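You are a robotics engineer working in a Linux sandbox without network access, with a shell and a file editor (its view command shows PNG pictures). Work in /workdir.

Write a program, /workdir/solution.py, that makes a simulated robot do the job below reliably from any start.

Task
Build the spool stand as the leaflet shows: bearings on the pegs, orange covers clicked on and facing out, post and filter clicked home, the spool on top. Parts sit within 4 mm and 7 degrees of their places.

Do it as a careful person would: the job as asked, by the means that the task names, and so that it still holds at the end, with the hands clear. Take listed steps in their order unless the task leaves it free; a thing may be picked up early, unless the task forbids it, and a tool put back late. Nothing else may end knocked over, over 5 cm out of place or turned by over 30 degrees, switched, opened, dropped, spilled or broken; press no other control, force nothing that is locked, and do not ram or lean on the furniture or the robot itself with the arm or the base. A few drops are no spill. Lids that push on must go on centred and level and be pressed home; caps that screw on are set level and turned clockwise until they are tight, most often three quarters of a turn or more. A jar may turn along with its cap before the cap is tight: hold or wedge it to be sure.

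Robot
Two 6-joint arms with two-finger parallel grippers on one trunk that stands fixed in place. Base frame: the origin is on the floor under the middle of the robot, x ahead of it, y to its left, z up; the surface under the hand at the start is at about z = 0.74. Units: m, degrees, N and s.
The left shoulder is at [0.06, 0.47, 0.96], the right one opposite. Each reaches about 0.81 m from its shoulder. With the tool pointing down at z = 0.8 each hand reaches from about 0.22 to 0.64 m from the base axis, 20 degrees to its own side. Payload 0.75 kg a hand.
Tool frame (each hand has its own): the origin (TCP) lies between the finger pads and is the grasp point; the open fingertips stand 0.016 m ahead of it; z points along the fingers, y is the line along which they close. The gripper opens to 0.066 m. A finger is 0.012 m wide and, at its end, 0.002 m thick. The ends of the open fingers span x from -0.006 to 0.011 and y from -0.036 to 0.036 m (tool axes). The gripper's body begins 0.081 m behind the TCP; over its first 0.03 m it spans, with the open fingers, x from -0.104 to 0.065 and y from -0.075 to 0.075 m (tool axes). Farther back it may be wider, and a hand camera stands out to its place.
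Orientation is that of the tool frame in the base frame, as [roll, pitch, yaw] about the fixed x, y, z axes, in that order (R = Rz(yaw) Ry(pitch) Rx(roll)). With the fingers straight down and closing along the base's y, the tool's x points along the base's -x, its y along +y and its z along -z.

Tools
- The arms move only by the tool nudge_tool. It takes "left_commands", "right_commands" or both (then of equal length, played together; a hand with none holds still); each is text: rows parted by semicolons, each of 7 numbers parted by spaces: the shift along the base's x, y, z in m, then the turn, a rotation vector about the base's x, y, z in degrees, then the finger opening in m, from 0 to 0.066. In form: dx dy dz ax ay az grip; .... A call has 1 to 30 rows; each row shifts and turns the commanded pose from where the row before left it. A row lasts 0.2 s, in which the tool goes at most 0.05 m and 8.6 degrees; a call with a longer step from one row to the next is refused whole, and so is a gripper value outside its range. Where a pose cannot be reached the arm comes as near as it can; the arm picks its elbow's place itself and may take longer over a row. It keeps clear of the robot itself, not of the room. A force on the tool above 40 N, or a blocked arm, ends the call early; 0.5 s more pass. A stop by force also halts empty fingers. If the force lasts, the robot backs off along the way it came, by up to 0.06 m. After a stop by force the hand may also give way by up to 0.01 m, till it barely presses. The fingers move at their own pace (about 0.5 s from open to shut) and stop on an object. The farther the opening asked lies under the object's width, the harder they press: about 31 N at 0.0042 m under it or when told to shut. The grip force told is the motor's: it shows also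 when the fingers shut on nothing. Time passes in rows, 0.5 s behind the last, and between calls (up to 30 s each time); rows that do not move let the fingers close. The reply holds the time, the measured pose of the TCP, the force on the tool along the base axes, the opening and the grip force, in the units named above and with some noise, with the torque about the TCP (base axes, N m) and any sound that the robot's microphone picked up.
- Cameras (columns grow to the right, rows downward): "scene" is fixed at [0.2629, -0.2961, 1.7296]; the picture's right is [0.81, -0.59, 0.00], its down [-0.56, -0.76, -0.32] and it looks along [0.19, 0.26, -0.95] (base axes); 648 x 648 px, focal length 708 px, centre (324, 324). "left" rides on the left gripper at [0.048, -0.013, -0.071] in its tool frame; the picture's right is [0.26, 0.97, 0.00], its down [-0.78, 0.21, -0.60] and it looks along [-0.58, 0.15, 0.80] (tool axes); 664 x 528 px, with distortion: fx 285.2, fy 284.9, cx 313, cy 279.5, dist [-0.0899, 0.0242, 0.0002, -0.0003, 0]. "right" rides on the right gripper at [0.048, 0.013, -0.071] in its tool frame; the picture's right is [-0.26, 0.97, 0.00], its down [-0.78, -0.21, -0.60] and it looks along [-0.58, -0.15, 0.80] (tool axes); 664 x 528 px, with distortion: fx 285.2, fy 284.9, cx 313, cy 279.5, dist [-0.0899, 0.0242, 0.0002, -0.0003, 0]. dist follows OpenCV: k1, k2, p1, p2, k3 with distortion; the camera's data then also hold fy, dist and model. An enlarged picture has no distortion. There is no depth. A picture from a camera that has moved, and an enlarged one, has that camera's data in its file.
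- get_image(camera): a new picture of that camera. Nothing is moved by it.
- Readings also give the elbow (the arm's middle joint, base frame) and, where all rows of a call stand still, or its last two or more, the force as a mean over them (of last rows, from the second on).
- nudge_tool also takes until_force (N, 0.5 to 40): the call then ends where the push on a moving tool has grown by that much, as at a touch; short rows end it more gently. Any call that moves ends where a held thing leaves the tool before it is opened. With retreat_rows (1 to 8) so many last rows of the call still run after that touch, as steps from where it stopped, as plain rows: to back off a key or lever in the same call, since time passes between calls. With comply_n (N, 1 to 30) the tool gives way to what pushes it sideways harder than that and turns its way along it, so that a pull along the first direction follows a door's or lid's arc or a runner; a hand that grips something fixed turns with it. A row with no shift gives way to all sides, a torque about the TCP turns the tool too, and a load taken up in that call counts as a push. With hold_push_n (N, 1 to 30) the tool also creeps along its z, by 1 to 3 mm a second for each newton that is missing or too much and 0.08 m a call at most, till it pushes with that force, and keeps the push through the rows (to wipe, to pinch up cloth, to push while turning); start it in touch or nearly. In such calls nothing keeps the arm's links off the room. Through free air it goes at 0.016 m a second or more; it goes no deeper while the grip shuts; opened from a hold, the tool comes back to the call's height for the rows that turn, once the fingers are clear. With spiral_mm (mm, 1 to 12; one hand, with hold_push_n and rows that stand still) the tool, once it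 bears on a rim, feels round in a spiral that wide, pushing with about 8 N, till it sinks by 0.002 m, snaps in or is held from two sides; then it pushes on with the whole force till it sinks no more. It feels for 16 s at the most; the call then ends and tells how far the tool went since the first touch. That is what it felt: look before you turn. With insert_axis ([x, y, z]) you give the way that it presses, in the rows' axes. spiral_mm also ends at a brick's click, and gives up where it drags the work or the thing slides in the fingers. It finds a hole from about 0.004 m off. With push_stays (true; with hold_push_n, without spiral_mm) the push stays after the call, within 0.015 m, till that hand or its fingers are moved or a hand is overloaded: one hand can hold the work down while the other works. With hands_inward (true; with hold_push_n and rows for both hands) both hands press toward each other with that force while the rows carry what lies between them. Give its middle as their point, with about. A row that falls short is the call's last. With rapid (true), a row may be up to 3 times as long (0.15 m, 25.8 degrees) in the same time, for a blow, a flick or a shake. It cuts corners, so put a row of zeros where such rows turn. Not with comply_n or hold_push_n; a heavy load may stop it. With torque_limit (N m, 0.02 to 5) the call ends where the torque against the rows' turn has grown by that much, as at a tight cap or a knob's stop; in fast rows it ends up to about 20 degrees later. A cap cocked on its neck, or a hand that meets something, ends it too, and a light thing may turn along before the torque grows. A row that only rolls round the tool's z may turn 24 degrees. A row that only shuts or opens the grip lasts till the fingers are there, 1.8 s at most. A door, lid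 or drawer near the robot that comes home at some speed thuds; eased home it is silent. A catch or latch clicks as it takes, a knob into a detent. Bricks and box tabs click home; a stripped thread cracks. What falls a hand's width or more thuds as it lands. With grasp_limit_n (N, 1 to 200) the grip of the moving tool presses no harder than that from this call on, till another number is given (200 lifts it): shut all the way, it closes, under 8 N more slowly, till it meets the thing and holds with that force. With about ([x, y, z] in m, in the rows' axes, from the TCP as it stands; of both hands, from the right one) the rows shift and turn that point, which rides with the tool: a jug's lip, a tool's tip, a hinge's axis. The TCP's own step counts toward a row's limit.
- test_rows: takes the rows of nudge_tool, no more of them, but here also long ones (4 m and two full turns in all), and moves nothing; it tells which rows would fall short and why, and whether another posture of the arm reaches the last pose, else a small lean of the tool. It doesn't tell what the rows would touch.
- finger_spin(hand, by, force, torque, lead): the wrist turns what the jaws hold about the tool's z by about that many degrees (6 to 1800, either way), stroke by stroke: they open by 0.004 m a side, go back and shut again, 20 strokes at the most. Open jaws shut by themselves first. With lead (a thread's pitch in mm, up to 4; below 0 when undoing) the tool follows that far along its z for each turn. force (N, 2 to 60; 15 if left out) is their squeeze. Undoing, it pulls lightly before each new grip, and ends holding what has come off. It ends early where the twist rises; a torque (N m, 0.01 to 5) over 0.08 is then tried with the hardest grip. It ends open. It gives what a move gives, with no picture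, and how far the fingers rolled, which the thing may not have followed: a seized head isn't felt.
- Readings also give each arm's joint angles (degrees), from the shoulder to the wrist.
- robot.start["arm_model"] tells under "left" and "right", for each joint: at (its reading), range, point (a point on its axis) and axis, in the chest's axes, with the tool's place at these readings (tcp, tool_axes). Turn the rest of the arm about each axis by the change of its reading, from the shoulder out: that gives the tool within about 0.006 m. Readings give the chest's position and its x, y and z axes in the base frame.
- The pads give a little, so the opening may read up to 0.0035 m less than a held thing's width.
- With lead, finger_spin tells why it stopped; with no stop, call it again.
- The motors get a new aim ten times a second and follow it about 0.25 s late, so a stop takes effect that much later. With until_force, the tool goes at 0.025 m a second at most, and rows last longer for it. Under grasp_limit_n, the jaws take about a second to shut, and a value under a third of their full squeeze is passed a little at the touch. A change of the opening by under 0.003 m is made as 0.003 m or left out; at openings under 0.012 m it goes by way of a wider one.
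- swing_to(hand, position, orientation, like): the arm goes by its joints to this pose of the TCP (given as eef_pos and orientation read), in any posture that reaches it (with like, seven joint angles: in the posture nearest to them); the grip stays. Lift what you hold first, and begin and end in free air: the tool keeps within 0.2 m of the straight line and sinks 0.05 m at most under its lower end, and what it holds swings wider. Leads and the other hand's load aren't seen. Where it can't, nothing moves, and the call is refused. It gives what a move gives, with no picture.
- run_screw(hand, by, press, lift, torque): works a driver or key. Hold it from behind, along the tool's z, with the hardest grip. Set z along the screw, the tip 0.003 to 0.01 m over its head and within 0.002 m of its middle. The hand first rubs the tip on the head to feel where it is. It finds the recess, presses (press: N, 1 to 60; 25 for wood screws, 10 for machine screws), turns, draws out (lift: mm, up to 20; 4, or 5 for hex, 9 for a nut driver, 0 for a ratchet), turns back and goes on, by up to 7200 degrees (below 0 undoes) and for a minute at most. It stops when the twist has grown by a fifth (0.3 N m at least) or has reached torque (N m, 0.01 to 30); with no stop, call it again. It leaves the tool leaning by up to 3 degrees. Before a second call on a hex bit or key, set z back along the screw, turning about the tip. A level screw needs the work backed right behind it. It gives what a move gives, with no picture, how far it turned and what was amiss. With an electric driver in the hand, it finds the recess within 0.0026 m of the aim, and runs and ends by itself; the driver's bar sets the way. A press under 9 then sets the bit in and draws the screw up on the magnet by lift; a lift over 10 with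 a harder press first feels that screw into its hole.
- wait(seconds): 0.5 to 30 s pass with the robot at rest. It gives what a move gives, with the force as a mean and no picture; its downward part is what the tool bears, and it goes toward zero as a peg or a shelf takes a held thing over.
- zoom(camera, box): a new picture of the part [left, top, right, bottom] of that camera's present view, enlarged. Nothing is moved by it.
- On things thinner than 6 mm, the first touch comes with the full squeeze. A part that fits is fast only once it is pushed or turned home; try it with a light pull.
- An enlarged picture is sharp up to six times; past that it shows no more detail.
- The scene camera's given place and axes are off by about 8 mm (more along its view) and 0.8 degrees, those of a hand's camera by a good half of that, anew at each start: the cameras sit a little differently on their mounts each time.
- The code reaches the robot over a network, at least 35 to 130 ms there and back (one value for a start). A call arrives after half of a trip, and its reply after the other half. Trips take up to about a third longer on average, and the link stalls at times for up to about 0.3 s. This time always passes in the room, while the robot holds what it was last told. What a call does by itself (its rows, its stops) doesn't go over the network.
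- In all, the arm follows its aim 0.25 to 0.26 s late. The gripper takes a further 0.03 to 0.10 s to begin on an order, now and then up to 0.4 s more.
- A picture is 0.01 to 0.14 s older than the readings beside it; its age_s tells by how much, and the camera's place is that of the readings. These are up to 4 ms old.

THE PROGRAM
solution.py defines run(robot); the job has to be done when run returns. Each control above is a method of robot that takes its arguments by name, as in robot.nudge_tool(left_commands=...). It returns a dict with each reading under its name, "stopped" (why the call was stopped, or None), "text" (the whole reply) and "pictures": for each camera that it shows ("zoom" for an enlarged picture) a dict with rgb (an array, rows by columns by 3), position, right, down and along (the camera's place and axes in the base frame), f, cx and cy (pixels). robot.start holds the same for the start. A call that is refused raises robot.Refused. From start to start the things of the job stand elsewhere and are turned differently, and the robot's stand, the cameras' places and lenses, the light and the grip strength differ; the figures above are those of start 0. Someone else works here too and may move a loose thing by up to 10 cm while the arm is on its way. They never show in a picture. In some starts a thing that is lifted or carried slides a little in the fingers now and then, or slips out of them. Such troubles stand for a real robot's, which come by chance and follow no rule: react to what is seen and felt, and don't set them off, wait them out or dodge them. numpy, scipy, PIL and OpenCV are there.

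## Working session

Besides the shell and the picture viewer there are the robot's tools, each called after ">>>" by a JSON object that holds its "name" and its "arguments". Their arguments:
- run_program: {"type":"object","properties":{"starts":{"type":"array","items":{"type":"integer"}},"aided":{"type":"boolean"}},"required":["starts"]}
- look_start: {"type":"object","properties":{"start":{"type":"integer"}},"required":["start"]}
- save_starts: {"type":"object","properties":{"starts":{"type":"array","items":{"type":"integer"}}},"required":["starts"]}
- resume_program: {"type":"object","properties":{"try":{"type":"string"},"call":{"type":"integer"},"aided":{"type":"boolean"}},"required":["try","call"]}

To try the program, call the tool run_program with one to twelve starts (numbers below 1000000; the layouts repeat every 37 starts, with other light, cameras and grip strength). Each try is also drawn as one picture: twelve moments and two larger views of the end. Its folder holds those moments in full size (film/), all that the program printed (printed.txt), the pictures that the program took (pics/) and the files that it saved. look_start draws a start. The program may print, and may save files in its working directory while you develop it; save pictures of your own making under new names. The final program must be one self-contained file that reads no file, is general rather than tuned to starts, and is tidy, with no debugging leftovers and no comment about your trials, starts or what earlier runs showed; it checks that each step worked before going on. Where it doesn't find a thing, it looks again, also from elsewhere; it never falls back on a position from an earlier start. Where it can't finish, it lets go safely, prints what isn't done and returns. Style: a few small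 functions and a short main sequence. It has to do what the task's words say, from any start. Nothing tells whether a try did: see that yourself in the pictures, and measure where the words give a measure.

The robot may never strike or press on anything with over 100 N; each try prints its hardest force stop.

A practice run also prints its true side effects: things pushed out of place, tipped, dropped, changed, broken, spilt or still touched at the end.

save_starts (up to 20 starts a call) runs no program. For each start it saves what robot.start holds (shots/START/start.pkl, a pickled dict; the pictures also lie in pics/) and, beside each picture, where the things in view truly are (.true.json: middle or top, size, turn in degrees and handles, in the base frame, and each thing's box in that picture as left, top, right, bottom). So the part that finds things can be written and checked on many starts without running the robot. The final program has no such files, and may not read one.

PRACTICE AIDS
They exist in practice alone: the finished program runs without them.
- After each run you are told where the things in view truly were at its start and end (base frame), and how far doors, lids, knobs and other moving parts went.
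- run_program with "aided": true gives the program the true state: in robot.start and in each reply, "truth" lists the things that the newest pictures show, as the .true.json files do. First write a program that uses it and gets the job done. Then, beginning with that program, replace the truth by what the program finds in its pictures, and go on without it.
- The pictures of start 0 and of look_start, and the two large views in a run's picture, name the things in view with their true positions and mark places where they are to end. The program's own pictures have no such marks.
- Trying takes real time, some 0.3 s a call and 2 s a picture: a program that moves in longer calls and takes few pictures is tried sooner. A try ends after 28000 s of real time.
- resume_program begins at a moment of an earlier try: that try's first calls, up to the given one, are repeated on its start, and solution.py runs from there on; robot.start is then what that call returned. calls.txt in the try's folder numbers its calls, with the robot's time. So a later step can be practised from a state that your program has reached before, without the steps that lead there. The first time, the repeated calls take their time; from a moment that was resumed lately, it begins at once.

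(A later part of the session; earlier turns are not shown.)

```bash
cd /workdir && cat src/g_plan.py src/f_survey.py; cat dev/dbg2.py; cat v/replay.py
```

```text
# ---------------------------------------------------------------- planning

class Trouble(Exception):
    """A step has not worked."""


def hand(T, opening):
    return [Body(fingers(round(opening)), T), Body(PALM, T)]


def backed(T, distance):
    return T @ pose(-distance * Z)


def bottom(bodies):
    return min(apply(body.pose, body.shape.corners)[:, 2].min() for body in bodies)


def room(bodies, obstacles, limit):
    """How far bodies stay from the table and the obstacles, at most the limit."""
    return clearance(bodies, obstacles, min(limit, bottom(bodies) - TABLE))


def hidden(part, eye, others):
    """The share of a part that other bodies hide from an eye."""
    points = apply(part.pose, part.shape.skin[::1 + len(part.shape.skin) // 60])
    return np.any([other.shape.hides(apply(inv(other.pose), eye), apply(inv(other.pose), points)) for other in others], 0).mean()


def crowding(free):
    return 6 * np.exp(-free / 1.5) if free > 1.0 else np.inf


def cheapest(options, extra_cost, count, slack=0.0):
    """The best few of (cost, option), with an extra cost that is only worked out where it can matter."""
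    best = []
    for cost, option in sorted(options, key=lambda o: o[0])[:3000]:
        if cost + slack >= (best[-1][0] if len(best) == count else np.inf):
            break
        cost += extra_cost(option)
        if cost < np.inf:
            best = sorted([*best, (cost, option)], key=lambda o: o[0])[:count]
    return best


def choose(ranked, purpose):
    """The first of some (cost, option)."""
    if not ranked or ranked[0][0] == np.inf:
        raise Trouble(f'there is no way to {purpose}')
    return ranked[0][1]


class Grasp:
    """A pose of the tool in a part's axes and the part's width there; closing may twist the part."""

    def __init__(self, tool, width, twist=0, plain=None):
        self.tool, self.width, self.twist, self.plain = tool, width, twist, tool if plain is None else plain
        self.original = self
        self.opening = 66 if twist else min(66, width + 12)

    def on(self, part):
        T = part.pose @ self.tool
        return turn(self.twist * Z, (T @ PADS)[:3, 3]) @ T

    def twin(self, twin):
        grasp = Grasp(twin @ self.tool, self.width, 0, twin @ self.plain)
        grasp.original = self
        return grasp

    def slipped(self, tool):
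        return Grasp(tool, self.width, 0, self.plain)

    def squared(self):
        """The nearest tool pose at which both pads lie flat on the part."""
        pads, axis = self.tool @ PADS, self.plain[:3, 1]
        z, at = pads[:3, 2], pads[:3, 3]
        return facing(z - axis * (z @ axis), axis, at - axis * ((at - self.plain[:3, 3]) @ axis)) @ inv(PADS)


@functools.cache
def grasps(kind):
    """All (cost, grasp) in which the hand touches a part with its fingertips alone."""
    found = {}
    for (point, axis, width), sign, swing, depth in itertools.product(kind.pinches, (1, -1), range(0, 360, 15), kind.depths):
        tool = pose(point) @ turn(swing * axis) @ facing(np.roll(axis, 1), sign * axis) @ pose([-3.6, 0, depth - 16])
        if clearance(hand(tool, width + 8), [Body(kind, SAME)], 4) > 3.3:
            edge_on = kind is BEARING and max(0, 3 - 6 * abs(unit(apply(tool, EYE))[2]))
            for grasp in map(Grasp(tool, width).twin, kind.twins):
                found[tuple((grasp.tool + 0.0123).round(1).flat)] = 1.5 / (depth + 1) + edge_on, grasp
    return list(found.values())


def posture(side, T):
    """A cost of a tool pose near the table, least with the fingers straight down and the joints at ease."""
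    return (angle(T[:3, 2], -Z) / 45) ** 2 + strain(side, T) if T[2, 2] < -0.45 else np.inf


def unsteadiness(side, T):
    """A cost of fine work with the arm stretched or the wrist nearly straight."""
    return max(0, norm((T[:3, 3] - shoulder(side))[:2]) - 600) / 40 + max(0, 40 - backward(side, T)[4]) / 15


def access(side, T, opening, obstacles):
    """The cost of bringing a hand to a pose along its fingers."""
    free = min(room(hand(backed(T, distance), opening), obstacles, 6) for distance in (0, 10, 30))
    return crowding(free) + 0.3 * strain(side, backed(T, 50))


def picks(side, part, choices, obstacles):
    """The best of the (cost, grasp) to pick a part up."""
    options = [(cost + posture(side, grasp.on(part)) + abs(twist) / 5, grasp)
               for cost, plain in choices if abs((part.pose @ plain.tool)[2, 1]) < 0.3
               for twist in (range(-30, 31, 15) if part.shape in (FRAME, COVER) else [0])
               for grasp in [Grasp(plain.tool, plain.width, twist)]]

    def extra_cost(grasp):
        T = grasp.on(part)
        closing = [Body(fingers(round(width)), T) for width in np.arange(grasp.width, grasp.opening, 8)]
        return (access(side, T, grasp.opening, obstacles) + crowding(clearance(hand(T, grasp.opening), [part], 6))
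                + (np.inf if clearance(closing, obstacles, 1) < 0.5 else 0))
    return cheapest(options, extra_cost, 120, 0.5)


def drags(part, obstacles):
    """The best (cost, (side, tool pose, way)) to drag a part with the shut fingertips on top of it."""
    options = []
    for (point, *_), side, lean, roll in itertools.product(part.shape.pinches, (1, -1), range(0, 51, 10), range(0, 360, 45)):
        spot = apply(part.pose, point)
        while part.shape.distance(apply(inv(part.pose), [spot]), 3) < 3:
            spot += Z
        outward = unit((spot - shoulder(side)) * [1, 1, 0])
        T = facing(np.tan(np.radians(lean)) * outward - Z, outward, spot) @ turn(roll * Z) @ pose([-3.6, 0, -16])
        cost = posture(side, T) if spot[2] < TABLE + 55 else np.inf
        options += [(cost + norm((spot + way)[:2] - [400, -250 * side]) / 20, (side, T, way)) for way in ring(70, 0, sides=12)]

    def extra_cost(option):
        side, T, way = option
        free = [clearance([Body(part.shape, step @ part.pose), *hand(step @ T, 0)], obstacles, 30)
                for share in (0.3, 0.6, 1) for step in [pose(share * way + 2 * Z)]]
        return access(side, backed(T, 4), 0, [part, *obstacles]) + crowding(min(free)) + (30 - free[-1]) / 5 + strain(side, pose(way) @ T)
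    return cheapest(options, extra_cost, 1)


def placings(side, holds, seat, obstacles, count):
    """The best of the (cost, grasp) to put a part into its seat."""
    def extra_cost(grasp):
        start, end = (seat.goal(out) @ grasp.tool for out in (seat.depth + 8, seat.stop))
        return (access(side, end, grasp.width + 6, obstacles) + 0.3 * strain(side, start) + unsteadiness(side, end)
                + crowding(room(hand(start, grasp.width) + hand(end, grasp.width), obstacles, 6)))
    return cheapest([(cost + posture(side, seat.goal() @ grasp.tool), grasp) for cost, grasp in holds], extra_cost, count, 0.3)


def meeting(kind, side, first, second, obstacles):
    """The cost and the part's pose for a hand-over from the arm on this side."""
    sharing = crowding(clearance(hand(first.tool, first.opening), hand(second.tool, second.opening), 9) - 2)
    if sharing == np.inf:
        return np.inf, None
    sharing += 4 * hidden(Body(kind, SAME), apply(backed(second.tool, 25), EYE), hand(first.tool, first.width))
    a, b = first.tool[:3, 2], second.tool[:3, 2]
    own = facing(a + b + 0.01 * first.tool[:3, 0], side * (a - b), (first.tool[:3, 3] + second.tool[:3, 3]) / 2)
    options = []
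    for at, pitch, yaw in itertools.product([(400, 30, 890), (380, 0, 960)], range(-60, 61, 30), (-25, 0, 25)):
        P = pose(at) @ turn(yaw * Z) @ turn(pitch * Y) @ facing(-Z, Y) @ inv(own)
        options.append((strain(side, P @ first.tool) + strain(-side, P @ second.tool) + (pitch / 90) ** 2 + (at[2] - 890) / 100, P))
    best = cheapest(options, lambda P: crowding(room(hand(P @ first.tool, 66) + hand(P @ second.tool, 66), obstacles, 30) - 20), 1)
    return (sharing + best[0][0] / 3, best[0][1]) if best else (np.inf, None)


def hand_over_cost(kind, side, holds, takes, obstacles, later=lambda grasp: 0.0):
    """The cost and the two grasps of the best hand-over between two lists of (cost, grasp)."""
    between = np.degrees(np.arccos(0.99999 * np.inner(*([grasp.tool[:3, 2] for _, grasp in them] for them in (holds, takes)))))
    costs = np.add.outer([cost for cost, _ in holds], [cost for cost, _ in takes]) + 2 + ((between - 130) / 60) ** 2
    options = [(costs[i, j], (holds[i][1], takes[j][1])) for i, j in zip(*np.nonzero(between > 80))]

    def extra_cost(pair):
        cost = meeting(kind, side, *pair, obstacles)[0]
        return cost + later(pair[1].original) if cost < np.inf else cost
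    return (cheapest(options, extra_cost, 1, 0.7) or [(np.inf, (None, None))])[0]


def route(holds, choices, seat, obstacles):
    """From lists of (cost, grasp) for each side: the side and grasp that lead to a seat most easily.

    The third value is the grasp with which the other hand has to take over, or None.
    """
    kind, found = seat.kind, [(np.inf, None)]
    holds = {side: own for side, own in holds.items() if own}
    for side, own in holds.items():
        alike = {grasp.twin(twin): (cost, grasp) for cost, grasp in own for twin in kind.twins}
        for cost, best in placings(side, [(cost, twin) for twin, (cost, _) in alike.items()], seat, obstacles, 1):
            found.append((cost, (side, alike[best][1], None)))
    if min(cost for cost, _ in found) < 5:
        return min(found, key=lambda o: o[0])
    last = {side: [(cost, grasp.twin(twin)) for cost, grasp in placings(side, choices, seat, obstacles, 10)
                   for twin in kind.twins] for side in (1, -1)}
    for side, own in holds.items():
        if last[-side]:
            cost, pair = hand_over_cost(kind, side, own[:40], last[-side], obstacles)
            found.append((cost, (side, *pair)))
    for side, own in holds.items():
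        if last[side] and min(cost for cost, _ in found) > (least := last[side][0][0] + 2.5) + own[0][0] + 4:
            cost, pair = hand_over_cost(kind, side, own[:5], choices, obstacles, functools.cache(
                lambda grasp: hand_over_cost(kind, -side, [(0, grasp)], last[side], obstacles)[0] - least))
            found.append((cost + least, (side, *pair)))
    return min(found, key=lambda o: o[0])


class Seat:
    """Where a kind of part belongs on another; it goes in against that one's z axis.

    Measured from home, the part first touches at depth, is surely in at bite, and is let go at stop.
    play is how far it may shift and turn in there.
    """

    def __init__(self, kind, on, at, depth=0, bite=0, stop=0, play=(0.2, 0.2, 2, 1, 1, 1)):
        self.kind, self.on, self.at = kind, on, at
        self.depth, self.bite, self.stop, self.play = depth, bite, stop, play
        self.part, self.done, self.tried, self.drags = None, False, [], 0

    def choices(self):
        """The (cost, grasp) for its part, dearer where they are like ones that have been tried in vain."""
        costs, choices = zip(*grasps(self.kind))
        tools = np.array([grasp.tool for grasp in choices])
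        for grasp in self.tried:
            apart = np.min([norm((tools - twin @ grasp.tool) * [60, 60, 60, 1], axis=(1, 2)) for twin in self.kind.twins], 0)
            costs += np.exp(-apart / 40)
        return list(zip(costs, choices))

    def goal(self, out=0.0):
        return self.on.part.pose @ pose(out * Z) @ self.at

    def miss(self, part):
        """How far a part stands out of this seat, and how far it is off to the side where it has to go in."""
        off = gap(self.at, inv(self.on.part.pose) @ part.pose)
        reach = {FRAME: 25, COVER: 40, POST: 8, FILTER: 6, SPOOL: 45}.get(self.kind, 0)
        return off[2], norm([*off[:2], reach * np.radians(off[5])])


def leaflet_steps(base):
    frames = [Seat(FRAME, base, facing(s * X, Z, (9.75 * s, 0, 49.5)), 18, 3, 0, (0.7, 0.7, 1, 2.5, 0.7, 1)) for s in (1, -1)]
    rollers = [seat for frame in frames for seat in [
        *(Seat(BEARING, frame, pose((x, 0, 10.5)), 13.5, 12.4, 10) for x in (-40, 40)), Seat(COVER, frame, pose(15.45 * Z), 5, 2.1, 1)]]
    post = Seat(POST, base, pose((0, -96.3, 15.4)), 14, 11)
    return [*frames, *rollers, post, Seat(FILTER, post, pose(58 * Z), 10.5, 7.5), Seat(SPOOL, base, facing(X, Z, (0, 0, 119.9)), 4, 2, 0, [2] * 6)]


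def hardest_step(at, obstacles):
    """The cost of the seat that is hardest to reach with the base at this pose."""
    base = Seat(BASE, None, SAME)
    base.part = Body(BASE, at)
    bodies, costs = [base.part, *obstacles], []
    for seat in leaflet_steps(base):
        costs.append(min((cost for side in (1, -1) for cost, _ in placings(side, grasps(seat.kind), seat, bodies, 1)), default=99))
        seat.part = Body(seat.kind, seat.goal())
        bodies.append(seat.part)
    return max(costs)


def handy_place(base, obstacles):
    """Where the base should stand: where it is, or up to 32 mm from there if that brings its seats within reach."""
    if hardest_step(base.pose, obstacles) < 4:
        return base.pose
    options = []
    for way, yaw in itertools.product([0 * X, *ring(32, 0, sides=8)], (0, -15, 15)):
        T = pose(way) @ turn(yaw * Z, base.middle) @ base.pose
        options.append((crowding(clearance([Body(BASE, T)], obstacles, 50) / 5) + abs(yaw) / 50, T))
    best = cheapest(options, lambda T: hardest_step(T, obstacles), 1)
    return best[0][1] if best else base.pose


# ------------------------------------------------------------------ survey

ON_TABLE = [10, 10, 0, 0, 0, 8]
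COUNTS = {BASE: 1, SPOOL: 1, RACK: 1, FRAME: 2, COVER: 2}


def landmarks(views):
    """The clear sightings in views that may be centimetres off, as (edges, thing, twin)."""
    seen = []
    for kind, count in COUNTS.items():
        found = [e for view in views for e in sightings(view, kind, patches(view, kind, kind.rests[:1], []), [20, 20, 20, 5, 5, 10])
                 if e.count > 0.6 * e.whole and angle(e.body.pose[2, :3], kind.rests[0][2, :3]) < 12]
        things = []
        for e in sorted(found, key=lambda e: -support([e], e.body)):
            if support([e], e.body) < 0.75:
                break
            alike = [(norm(gap(thing.pose, e.body.pose @ twin) * [1, 1, 0, 0, 0, 1.5]), thing, twin)
                     for thing in things for twin in kind.twins]
            distance, thing, twin = min(alike, key=lambda a: a[0], default=(np.inf, None, None))
            if distance < 60:
                seen.append((e, thing, twin))
            elif len(things) < count:
                own = e.body.pose @ inv(kind.rests[0])
                yaw = np.degrees(np.arctan2(own[1, 1], own[0, 1])) - 90
                things.append(Body(kind, pose(e.body.pose[:3, 3] * [1, 1, 0]) @ turn(yaw * Z) @ kind.rests[0]))
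                seen.append((e, things[-1], SAME))
    return seen


def calibrate(arms, views):
    """Find how far each joint is from its reading: all views have to agree on what lies where on the table."""
    marks = []
    for e, thing, twin in landmarks(views):
        world, off, weight, _ = e.match(0.3)
        pixel, depth = e.view.project(world)
        pixel += (off * e.view.f / depth)[:, None] * e.normal
        marks.append((e, thing, apply(inv(twin), e.points), pixel, 8 * weight / e.count ** 0.5))
    things = {thing: thing.pose for _, thing, *_ in marks}
    spread = np.r_[np.tile([1.0, 0.8, 0.8, 2.5, 1.5, 2.5], 2), np.tile([1, 1, 1, 0.2, 0.2, 0.2], len(views)), np.full(3 * len(things), 100)]

    def misfit(x):
        offsets, shakes, slides = np.split(x * spread, [12, 12 + 6 * len(views)])
        for arm, offset in zip(arms, offsets.reshape(2, 6)):
            arm.offsets = arm.usual_offsets = offset
        for view, shake in zip(views, shakes.reshape(-1, 6)):
            view.pose = moved(forward(view.arm.side, view.reading + view.arm.offsets) @ view.mount, shake)
        for (thing, start), (dx, dy, yaw) in zip(things.items(), slides.reshape(-1, 3)):
            thing.pose = moved(start, [dx, dy, 0, 0, 0, yaw])
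        return np.concatenate([x, *(((e.view.project(apply(thing.pose, points))[0] - pixel) * e.normal).sum(1) * weight
                                    for e, thing, points, pixel, weight in marks)])
    misfit(least_squares(misfit, np.zeros(len(spread)), loss='soft_l1', max_nfev=25).x)


def fit_all(views, body, others):
    """Fit a body on the table to all views, each of which may be a little off; gives the matched edges."""
    views = [copy.copy(view) for view in views]
    groups = [Group([view], pose(body.middle), [1, 1, 1, 0.3, 0.3, 0.3]) for view in views]
    return fit(views, [body], [Group([body], pose(body.middle), ON_TABLE), *groups], 4, others)


def confirm(views, body, others):
    """Fit a body on the table, and give the share of it that the views bear out."""
    edges = fit_all(views, body, others)
    return support(edges, body, 0.5 * max([e.whole for e in edges], default=1))


def plausible(edges, known):
    """Whether enough of a sighted thing is in view, and it isn't inside a known one."""
    return edges.count > 0.4 * edges.whole and clearance([edges.body], known, 0) > -2 - edges.body.shape.radius / 15


def find(views, kind, rests, known):
    """The things of a kind that the views show, as (support, body), best first."""
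    found = [(confirm(views, e.body, known), e.body) for view in views
             for e in sightings(view, kind, patches(view, kind, rests, known), ON_TABLE, known)
             if support([e], e.body) > 0.25 and plausible(e, known)]
    best = []
    for share, body in sorted(found, key=lambda f: -f[0]):
        if all(norm((body.middle - other.middle)[:2]) > 15 for _, other in best):
            best.append((share, body))
    return best


def recognise(close, views, body, known):
    """From an enlarged view of something that was found, and the others: how it lies, as (support, body)."""
    kind = body.shape
    places = resting(close, kind, kind.rests, close.project(body.middle)[0], kind.middle, known)
    seen = [e for e in sightings(close, kind, places, ON_TABLE, known, 3) if plausible(e, known)]
    fits = [fit_all([close, *views], e.body, known) for e in sorted(seen, key=lambda e: -merit([e]))[:3]]
    best = max(filter(None, fits), key=merit, default=None)
    return (support(best[:1], best[0].body), best[0].body) if best else (0.0, body)

# ---- development harness
import pickle, io, time, base64, traceback, sys
cv2.setNumThreads(1); np.set_printoptions(suppress=True, precision=1, linewidth=220)
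LOG = open('log.txt', 'w'); T0 = time.process_time(); NPIC = [0]; G = globals(); LAST = {}
def log(*a): print('%4d %5.0f' % (LAST.get('n', 0), time.process_time() - T0), *a, file=LOG, flush=True)
class Proxy:
    def __init__(s, r): s.r = r; s.start = r.start; s.Refused = r.Refused
    def __getattr__(s, k):
        def f(**kw):
            rep = getattr(s.r, k)(**kw); LAST['n'] = LAST.get('n', 0) + 1
            if k == 'zoom': LAST['zoom'] = LAST.get('zoom', 0) + 1
            if 'truth' in rep and k in ('zoom', 'get_image'): LAST['truth'] = rep['truth']
            if k not in ('zoom', 'get_image'):
                for l in rep['text'].split('\n'):
                    if 'joints allow' not in l and not l.startswith(('t:', 'stops so', 'left_', 'right_', 'chest', 'left joints', 'right joints', 'left joint', 'right joint')) and l.strip(): log('   >', l[:200])
            return rep
        return f
def overlay(view, edges):
    im = np.ascontiguousarray((np.clip(view.rgb * .62, 0, 1) ** .7 * 255).astype(np.uint8))
    for e in edges:
        if e.view is not view or not e.count: continue
        world, off, w, _ = e.match(0.3)
        for u, k in zip(view.project(world)[0], w):
            cv2.circle(im, tuple(int(round(a * 16)) for a in np.clip(u, -999, 9999)), 14, (255, 0, 255) if k > .4 else (0, 0, 255), -1, cv2.LINE_AA, 4)
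    return im
def show(edges, groups, what):
    NPIC[0] += 1; name = 'f%03d' % NPIC[0]; views = list(dict.fromkeys(e.view for e in edges))[:2]
    if views:
        ims = [overlay(v, edges) for v in views]; h = max(i.shape[0] for i in ims)
        cv2.imwrite(name + '.jpg', np.hstack([np.pad(i, ((0, h - len(i)), (0, 0), (0, 0))) for i in ims])[..., ::-1], [1, 88])
    log('  fit', name, what, ' '.join('%s %.2f' % (getattr(b.shape, 'name', 'fing')[:3], support(edges, b)) for b in dict.fromkeys(e.body for e in edges)),
        *['%s%s' % ('+'.join(getattr(m, 'arm', None) and m.arm.name[0].upper() or getattr(m.shape, 'name', 'f')[:3] for m in g.members[:1]), str(g.total).replace('  ', ' ')) for g in groups if abs(g.total).max() > .8])
_fit = fit
def fit(views, bodies, groups, reach, others=()):
    edges = _fit(views, bodies, groups, reach, others); caller = sys._getframe(1).f_code.co_name
    if caller in ('observe', 'learn_camera'): show(edges, groups, '')
    return edges
_observe = Cell.observe
def observe(cell, *a):
    if not LAST.get('replay'): dump((cell, a), 'obs_%03d_%d_%d.pkl' % (NPIC[0] + 1, LAST.get('zoom', 0), LAST['n']))
    r = _observe(cell, *a)
    if 'truth' in LAST: pickle.dump((LAST['truth'], [(e.side, e.reading, e.offsets, e.usual_offsets) for e in a[0]], cell.base.part.pose), open('true_%03d.pkl' % NPIC[0], 'wb'))
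    return r
Cell.observe = observe
MOVES = open('moves.txt', 'w'); _send = Arm.send
def send(s, aims, *a, **k):
    before = s.reading; r = _send(s, aims, *a, **k)
    print(s.side, int(bool(s.held) and s.held.shape is SPOOL), *np.r_[before, s.aim, s.reading, s.force].round(3), file=MOVES, flush=True); return r
Arm.send = send
def wrap(owner, name, after=None):
    f = getattr(owner, name) if owner else G[name]
    def g(*a, **k):
        r = f(*a, **k)
        after(r, *a)
        return r
    setattr(owner, name, g) if owner else G.__setitem__(name, g)
wrap(Arm, 'travel', lambda r, s, goal: log(' travel', s.name, goal[:3, 3], 'miss', gap(goal, s.pose), 'q', s.q.round()))
wrap(Arm, 'slide', lambda r, s, goal, *a: log(' slide', s.name, goal[:3, 3], 'miss', gap(goal, s.pose), 'F', s.force))
wrap(Arm, 'settle', lambda r, s, goal, tol, tries=8, spot=SAME, *a: log(' settle', s.name, r, 'miss', gap(goal, s.pose @ spot), 'F', s.force))
wrap(Arm, 'grip', lambda r, s, o: log(' grip', s.name, o, '%.1f' % s.width, 'F', s.force))
def gdesc(g): return 'None' if g is None else 'at %s z %s y %s w %.0f tw %s' % (g.tool[:3, 3], g.tool[:3, 2], g.tool[:3, 1], g.width, g.twist)
wrap(None, 'route', lambda r, h, c, seat, *a: log("route", seat.kind.name, '%.1f' % r[0], *([r[1][0], gdesc(r[1][1]), '=>', gdesc(r[1][2])] if r[1] else [])))
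wrap(None, 'check_hold', lambda r, arm: log('  hold', arm.name, gdesc(arm.grasp)))
wrap(None, 'calibrate', lambda r, arms, v: log('offsets', *[a.offsets for a in arms]))
wrap(None, 'gauge', lambda r, arm, seat, part, reach: log('MISS', gap(seat.at, inv(seat.on.part.pose) @ part.pose), 'tilt %.0f %.0f' % (angle(part.pose[:3, 2], Z), angle(seat.on.part.pose[:3, 2], Z))))
def idx(seat): return CELL[0].seats.index(seat)
CELL = []
wrap(None, 'fetch', lambda r, cell, seat: save(cell, 'held%d' % idx(seat)))
wrap(None, 'start_in', lambda r, arm, seat: save(arm.cell, 'in%d' % idx(seat)))
wrap(None, 'mount', lambda r, cell, seat: (log('DONE', idx(seat), seat.kind.name), save(cell, 'done%d' % idx(seat))))
def after_survey(r, cell, *a):
    log('SURVEY', *['%s%s' % (b.shape.name[:4], b.middle.round()) for b in cell.things if b not in cell.stand()[1:]]); save(cell, 'survey')
wrap(Cell, 'survey', after_survey)
wrap(None, 'find', lambda r, views, kind, rests, known: log('  find', kind.name, len(rests), *['%.2f%s' % (s, b.middle.round()) for s, b in r[:6]]))
wrap(None, 'set_down', lambda r, arm: log('SET DOWN', arm.name))
_round = Cell.look_round
def look_round(cell, arm, posts):
    views = _round(cell, arm, posts); LAST['views'] = views if arm.side < 0 else LAST['views'] + views
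    if arm.side > 0: dump((cell, [(v.arm.side, v.reading) for v in LAST['views']]), 'sur_%d_%d.pkl' % (LAST['zoom'] - len(LAST['views']), LAST['n']))
    return views
Cell.look_round = look_round
MAXT = [99]
def _init(s, m):
    Exception.__init__(s, m); log('TROUBLE', m, '<', sys._getframe(1).f_code.co_name, '<', sys._getframe(2).f_code.co_name); tru(); MAXT[0] -= 1
    if MAXT[0] == 0: save(CELL[0], 'stop'); snap(CELL[0], None); raise RuntimeError('dev stop')
Trouble.__init__ = _init
_Cell = Cell.__init__
def _cell(s, robot):
    if STATE: s.__dict__.update(load(robot).__dict__); [setattr(a, 'cell', s) for a in s.arms]
    else: _Cell(s, robot)
    CELL.append(s)
Cell.__init__ = _cell
experiment = run
def tru(names=None):
    for t in LAST.get('truth', []):
        if names is None or any(n in t['name'] for n in names): log('   T', t['name'], np.array(t['centre']) * 1e3, t.get('yaw'), t.get('tilt'), t.get('foot_top_z'))
class Pk(pickle.Pickler):
    def persistent_id(s, o):
        if isinstance(o, Proxy): return 'ROBOT'
        if isinstance(o, (Shape, type)) or o is STAND: return next((k for k, v in G.items() if v is o), None)
def dump(what, name):
    b = io.BytesIO(); Pk(b).dump(what); open(name, 'wb').write(b.getvalue())
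def save(cell, tag): dump(cell, 'state_%s_%d.pkl' % (tag, LAST['n']))
def undump(robot, data):
    class Up(pickle.Unpickler):
        def persistent_load(s, k): return robot if k == 'ROBOT' else G[k]
    return Up(io.BytesIO(data)).load()
def load(robot):
    cell = undump(robot, base64.b64decode(STATE)); LAST['n'] = STATE_N
    if isinstance(cell, tuple): cell = cell[0]
    cell.__dict__.setdefault('snaps', 0)
    for a in cell.arms:
        if not hasattr(a, 'doubt'): a.doubt, a.usual_offsets, a.aim = 1., a.offsets, a.aim - a.sag - sag(a.side, a.q)
    for a, b in zip(cell.seats, leaflet_steps(cell.base)): a.__dict__.update({k: v for k, v in b.__dict__.items() if k not in ('on', 'part', 'done') and not (k in ('tried', 'drags') and k in a.__dict__)}, done=a.__dict__.get('done', bool(a.part)))
    return cell
def run(robot):
    robot = Proxy(robot)
    try: experiment(robot)
    except Exception as e: log('dev stop' if 'dev stop' in str(e) else traceback.format_exc()); print(repr(e))
def snap(cell, points, names=None):
    ims = [overlay(a.look(points), []) for a in cell.arms]; tru(names); h = max(i.shape[0] for i in ims)
    NPIC[0] += 1; log('  snap f%03d' % NPIC[0])
    cv2.imwrite('f%03d.jpg' % NPIC[0], np.hstack([np.pad(i, ((0, h - len(i)), (0, 0), (0, 0))) for i in ims])[..., ::-1], [1, 88])
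wrap(Arm, 'bear_down', lambda r, s, goal, spot, force: log(' bear', force, 'miss', gap(goal, s.pose), 'F', s.force))

wrap(None, 'recognise', lambda r, close, views, body, known: (log('  recognise', body.shape.name, body.middle.round(), '-> %.2f' % r[0], r[1].middle.round(), 'up', r[1].pose[2, :3], 'x', r[1].pose[:2, 0]), Edges(close, r[1], known).count and show([Edges(close, r[1], known).scan(1)], [], 'close')))
_drag = drag
def drag(cell, part): log('DRAG', part.middle); _drag(cell, part)
import sys,os,glob,json
os.chdir('/workdir/v'); d=sorted(glob.glob('/workdir/runs/%s*'%sys.argv[1]))[0]
for f in sorted(glob.glob('/workdir/src/*.py'))+['/workdir/dev/dbg2.py']: exec(open(f).read())
LOG=sys.stdout; LAST['replay']=1
import re
LAST['n']=0; m=re.search(r'STATE_N=(\d+)',open(d+'/solution.py').read()); OFF=int(bool(m) and not glob.glob(d+'/sur_0_*') and open(d+'/calls.txt').read().split('\n')[int(m[1])-1].endswith('zoom'))
class Fake:
    def __init__(s,k): s.k=k+OFF; s.files=sorted(glob.glob(d+'/pics/*_zoom.json'),key=lambda f:int(os.path.basename(f).split('_')[0]))
    def zoom(s,**kw):
        f=s.files[s.k]; s.k+=1; p=json.load(open(f)); p['rgb']=cv2.imread(f[:-4]+'png')[...,::-1]; return {'pictures':{'zoom':p}}
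def state(n):
    f=glob.glob(d+'/obs_%03d_*'%n)[0]; NPIC[0]=n-1
    return undump(Fake(int(os.path.basename(f).split('_')[2])),open(f,'rb').read())
if __name__=='__main__':
  for n in map(int,sys.argv[2:]):
    cell,a=state(n); cell.observe(*a)
    for arm in cell.arms:
        if arm.held:
            log('hold',gdesc(arm.grasp)); seat=next(s for s in cell.seats if not s.part); log('MISS',gap(seat.at, inv(seat.on.part.pose) @ arm.held.pose))
```

```bash
cd /workdir && cat lg.sh ov.sh sh.py mk.sh; grep -n "TROUBLE\|DONE\|SET DOWN" runs/046_start53/log.txt | cut -c1-160; echo; grep -n "TROUBLE\|DONE\|SET DOWN" runs/046_start23/log.txt | cut -c1-160
```

```text
#!/bin/bash
# lg.sh RUN[_startS] [from] [to] [all]: condensed log
f=$(ls -d /workdir/runs/$1*|head -1)/log.txt
if [ -n "$4" ]; then pat="joints allow\|stops so\|   T "; else pat="joints allow\|stops so\|settle\|  fit\|slide\|travel\|  hold\|   T \|  find"; fi
grep -v "$pat" $f | awk -v a=${2:-0} -v b=${3:-99999} '($1+0>=a && $1+0<=b) || $1+0==0' | sed 's/  */ /g' | cut -c1-${W:-170}
#!/bin/bash
for d in /workdir/runs/$1_*; do echo "== ${d##*/} $(tail -n1 $d/printed.txt | cut -c1-80)"; grep -h "DONE\|TROUBLE\|dev stop\|Error\|SET DOWN\|thud" $d/log.txt | sed 's/  */ /g' | cut -c1-${W:-130} | awk '/DONE/{printf "%s:%s ",$4,$1;d=1;next}{if(d)print ""; d=0; print}'; echo; done
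import sys,glob,cv2,numpy as np
d='v' if sys.argv[1]=='v' else sorted(glob.glob('runs/%s*'%sys.argv[1]))[0]; ims=[cv2.imread('%s/f%03d.jpg'%(d,int(k))) for k in sys.argv[3:]]; H=int(sys.argv[2])
ims=[cv2.resize(i,None,fx=H/len(i),fy=H/len(i),interpolation=cv2.INTER_AREA) for i in ims]
rows=[[]]
for i,k in zip(ims,sys.argv[3:]):
    cv2.putText(i,k,(4,16),0,.55,(0,255,255),2)
    if rows[-1] and sum(a.shape[1] for a in rows[-1])+i.shape[1]>1500: rows.append([])
    rows[-1].append(i[:H] if len(i)>=H else np.pad(i,((0,H-len(i)),(0,0),(0,0))))
rows=[np.hstack(r) for r in rows]; W=max(r.shape[1] for r in rows)
cv2.imwrite('v/a.png',np.vstack([np.pad(r,((0,0),(0,W-r.shape[1]),(0,0))) for r in rows]))
#!/bin/bash
# mk.sh experiment.py [state.pkl]
cd /workdir; cat src/*.py dev/dbg2.py dev/$1 > solution.py
if [ -n "$2" ]; then python3 - "$2" >> solution.py <<'EOP'
import sys,base64
print('\nSTATE=%r\nSTATE_N=%s'%(base64.b64encode(open(sys.argv[1],'rb').read()).decode(),sys.argv[1][:-4].split('_')[-1]))
EOP
else echo -e "\nSTATE=None" >> solution.py; fi
python3 -c "import ast;ast.parse(open('solution.py').read())"
145: 136   122 DONE 0 frame
229: 238   138 DONE 1 frame
324: 340   185 DONE 2 bearing
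389: 418   202 DONE 3 bearing
483: 517   229 DONE 4 cover
546: 582   261 DONE 5 bearing
627: 667   275 DONE 6 bearing
632: 670   278 TROUBLE the cover is not where it was < approach < take
742: 804   306 DONE 7 cover
792: 849   317 DONE 8 post
812: 866   318 TROUBLE the base is not where it was < sight_stand < offer
838: 900   320 TROUBLE the base is not where it was < sight_stand < offer
864: 934   322 TROUBLE the base is not where it was < sight_stand < offer
875: 945   322 SET DOWN right
906: 988   336 TROUBLE a filter is not in sight < pick_one < fetch
944:1038   349 TROUBLE a filter is not in sight < pick_one < fetch
982:1088   361 TROUBLE a filter is not in sight < pick_one < fetch
1020:1138   374 TROUBLE a filter is not in sight < pick_one < fetch
1058:1188   388 TROUBLE a filter is not in sight < pick_one < fetch
1096:1238   401 TROUBLE a filter is not in sight < pick_one < fetch
1204:1357   425 DONE 9 filter
1249:1402   435 DONE 10 spool

142: 136   203 DONE 0 frame
161: 155   207 TROUBLE the frame had to be dragged within reach first < drag < drag
258: 263   228 DONE 1 frame
346: 354   245 DONE 2 bearing
492: 546   287 DONE 3 bearing
592: 672   321 DONE 4 cover
684: 771   336 DONE 5 bearing
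762: 847   349 DONE 6 bearing
843: 936   364 DONE 7 cover
893: 989   374 DONE 8 post
983:1086   390 DONE 9 filter
1003:1102   392 TROUBLE the base is not where it was < sight_stand < offer
1034:1137   401 SET DOWN right
1035:1137   401 TROUBLE the spool has to be taken in another way < fetch < g
1084:1199   409 TROUBLE the base is not where it was < sight_stand < offer
1095:1209   410 SET DOWN right
1120:1248   417 TROUBLE a spool is not in sight < pick_one < fetch
1152:1294   424 TROUBLE a spool is not in sight < pick_one < fetch
1184:1340   430 TROUBLE a spool is not in sight < pick_one < fetch
1216:1386   438 TROUBLE a spool is not in sight < pick_one < fetch
1248:1432   445 TROUBLE a spool is not in sight < pick_one < fetch
1280:1478   452 TROUBLE a spool is not in sight < pick_one < fetch
1312:1524   459 TROUBLE a spool is not in sight < pick_one < fetch
```

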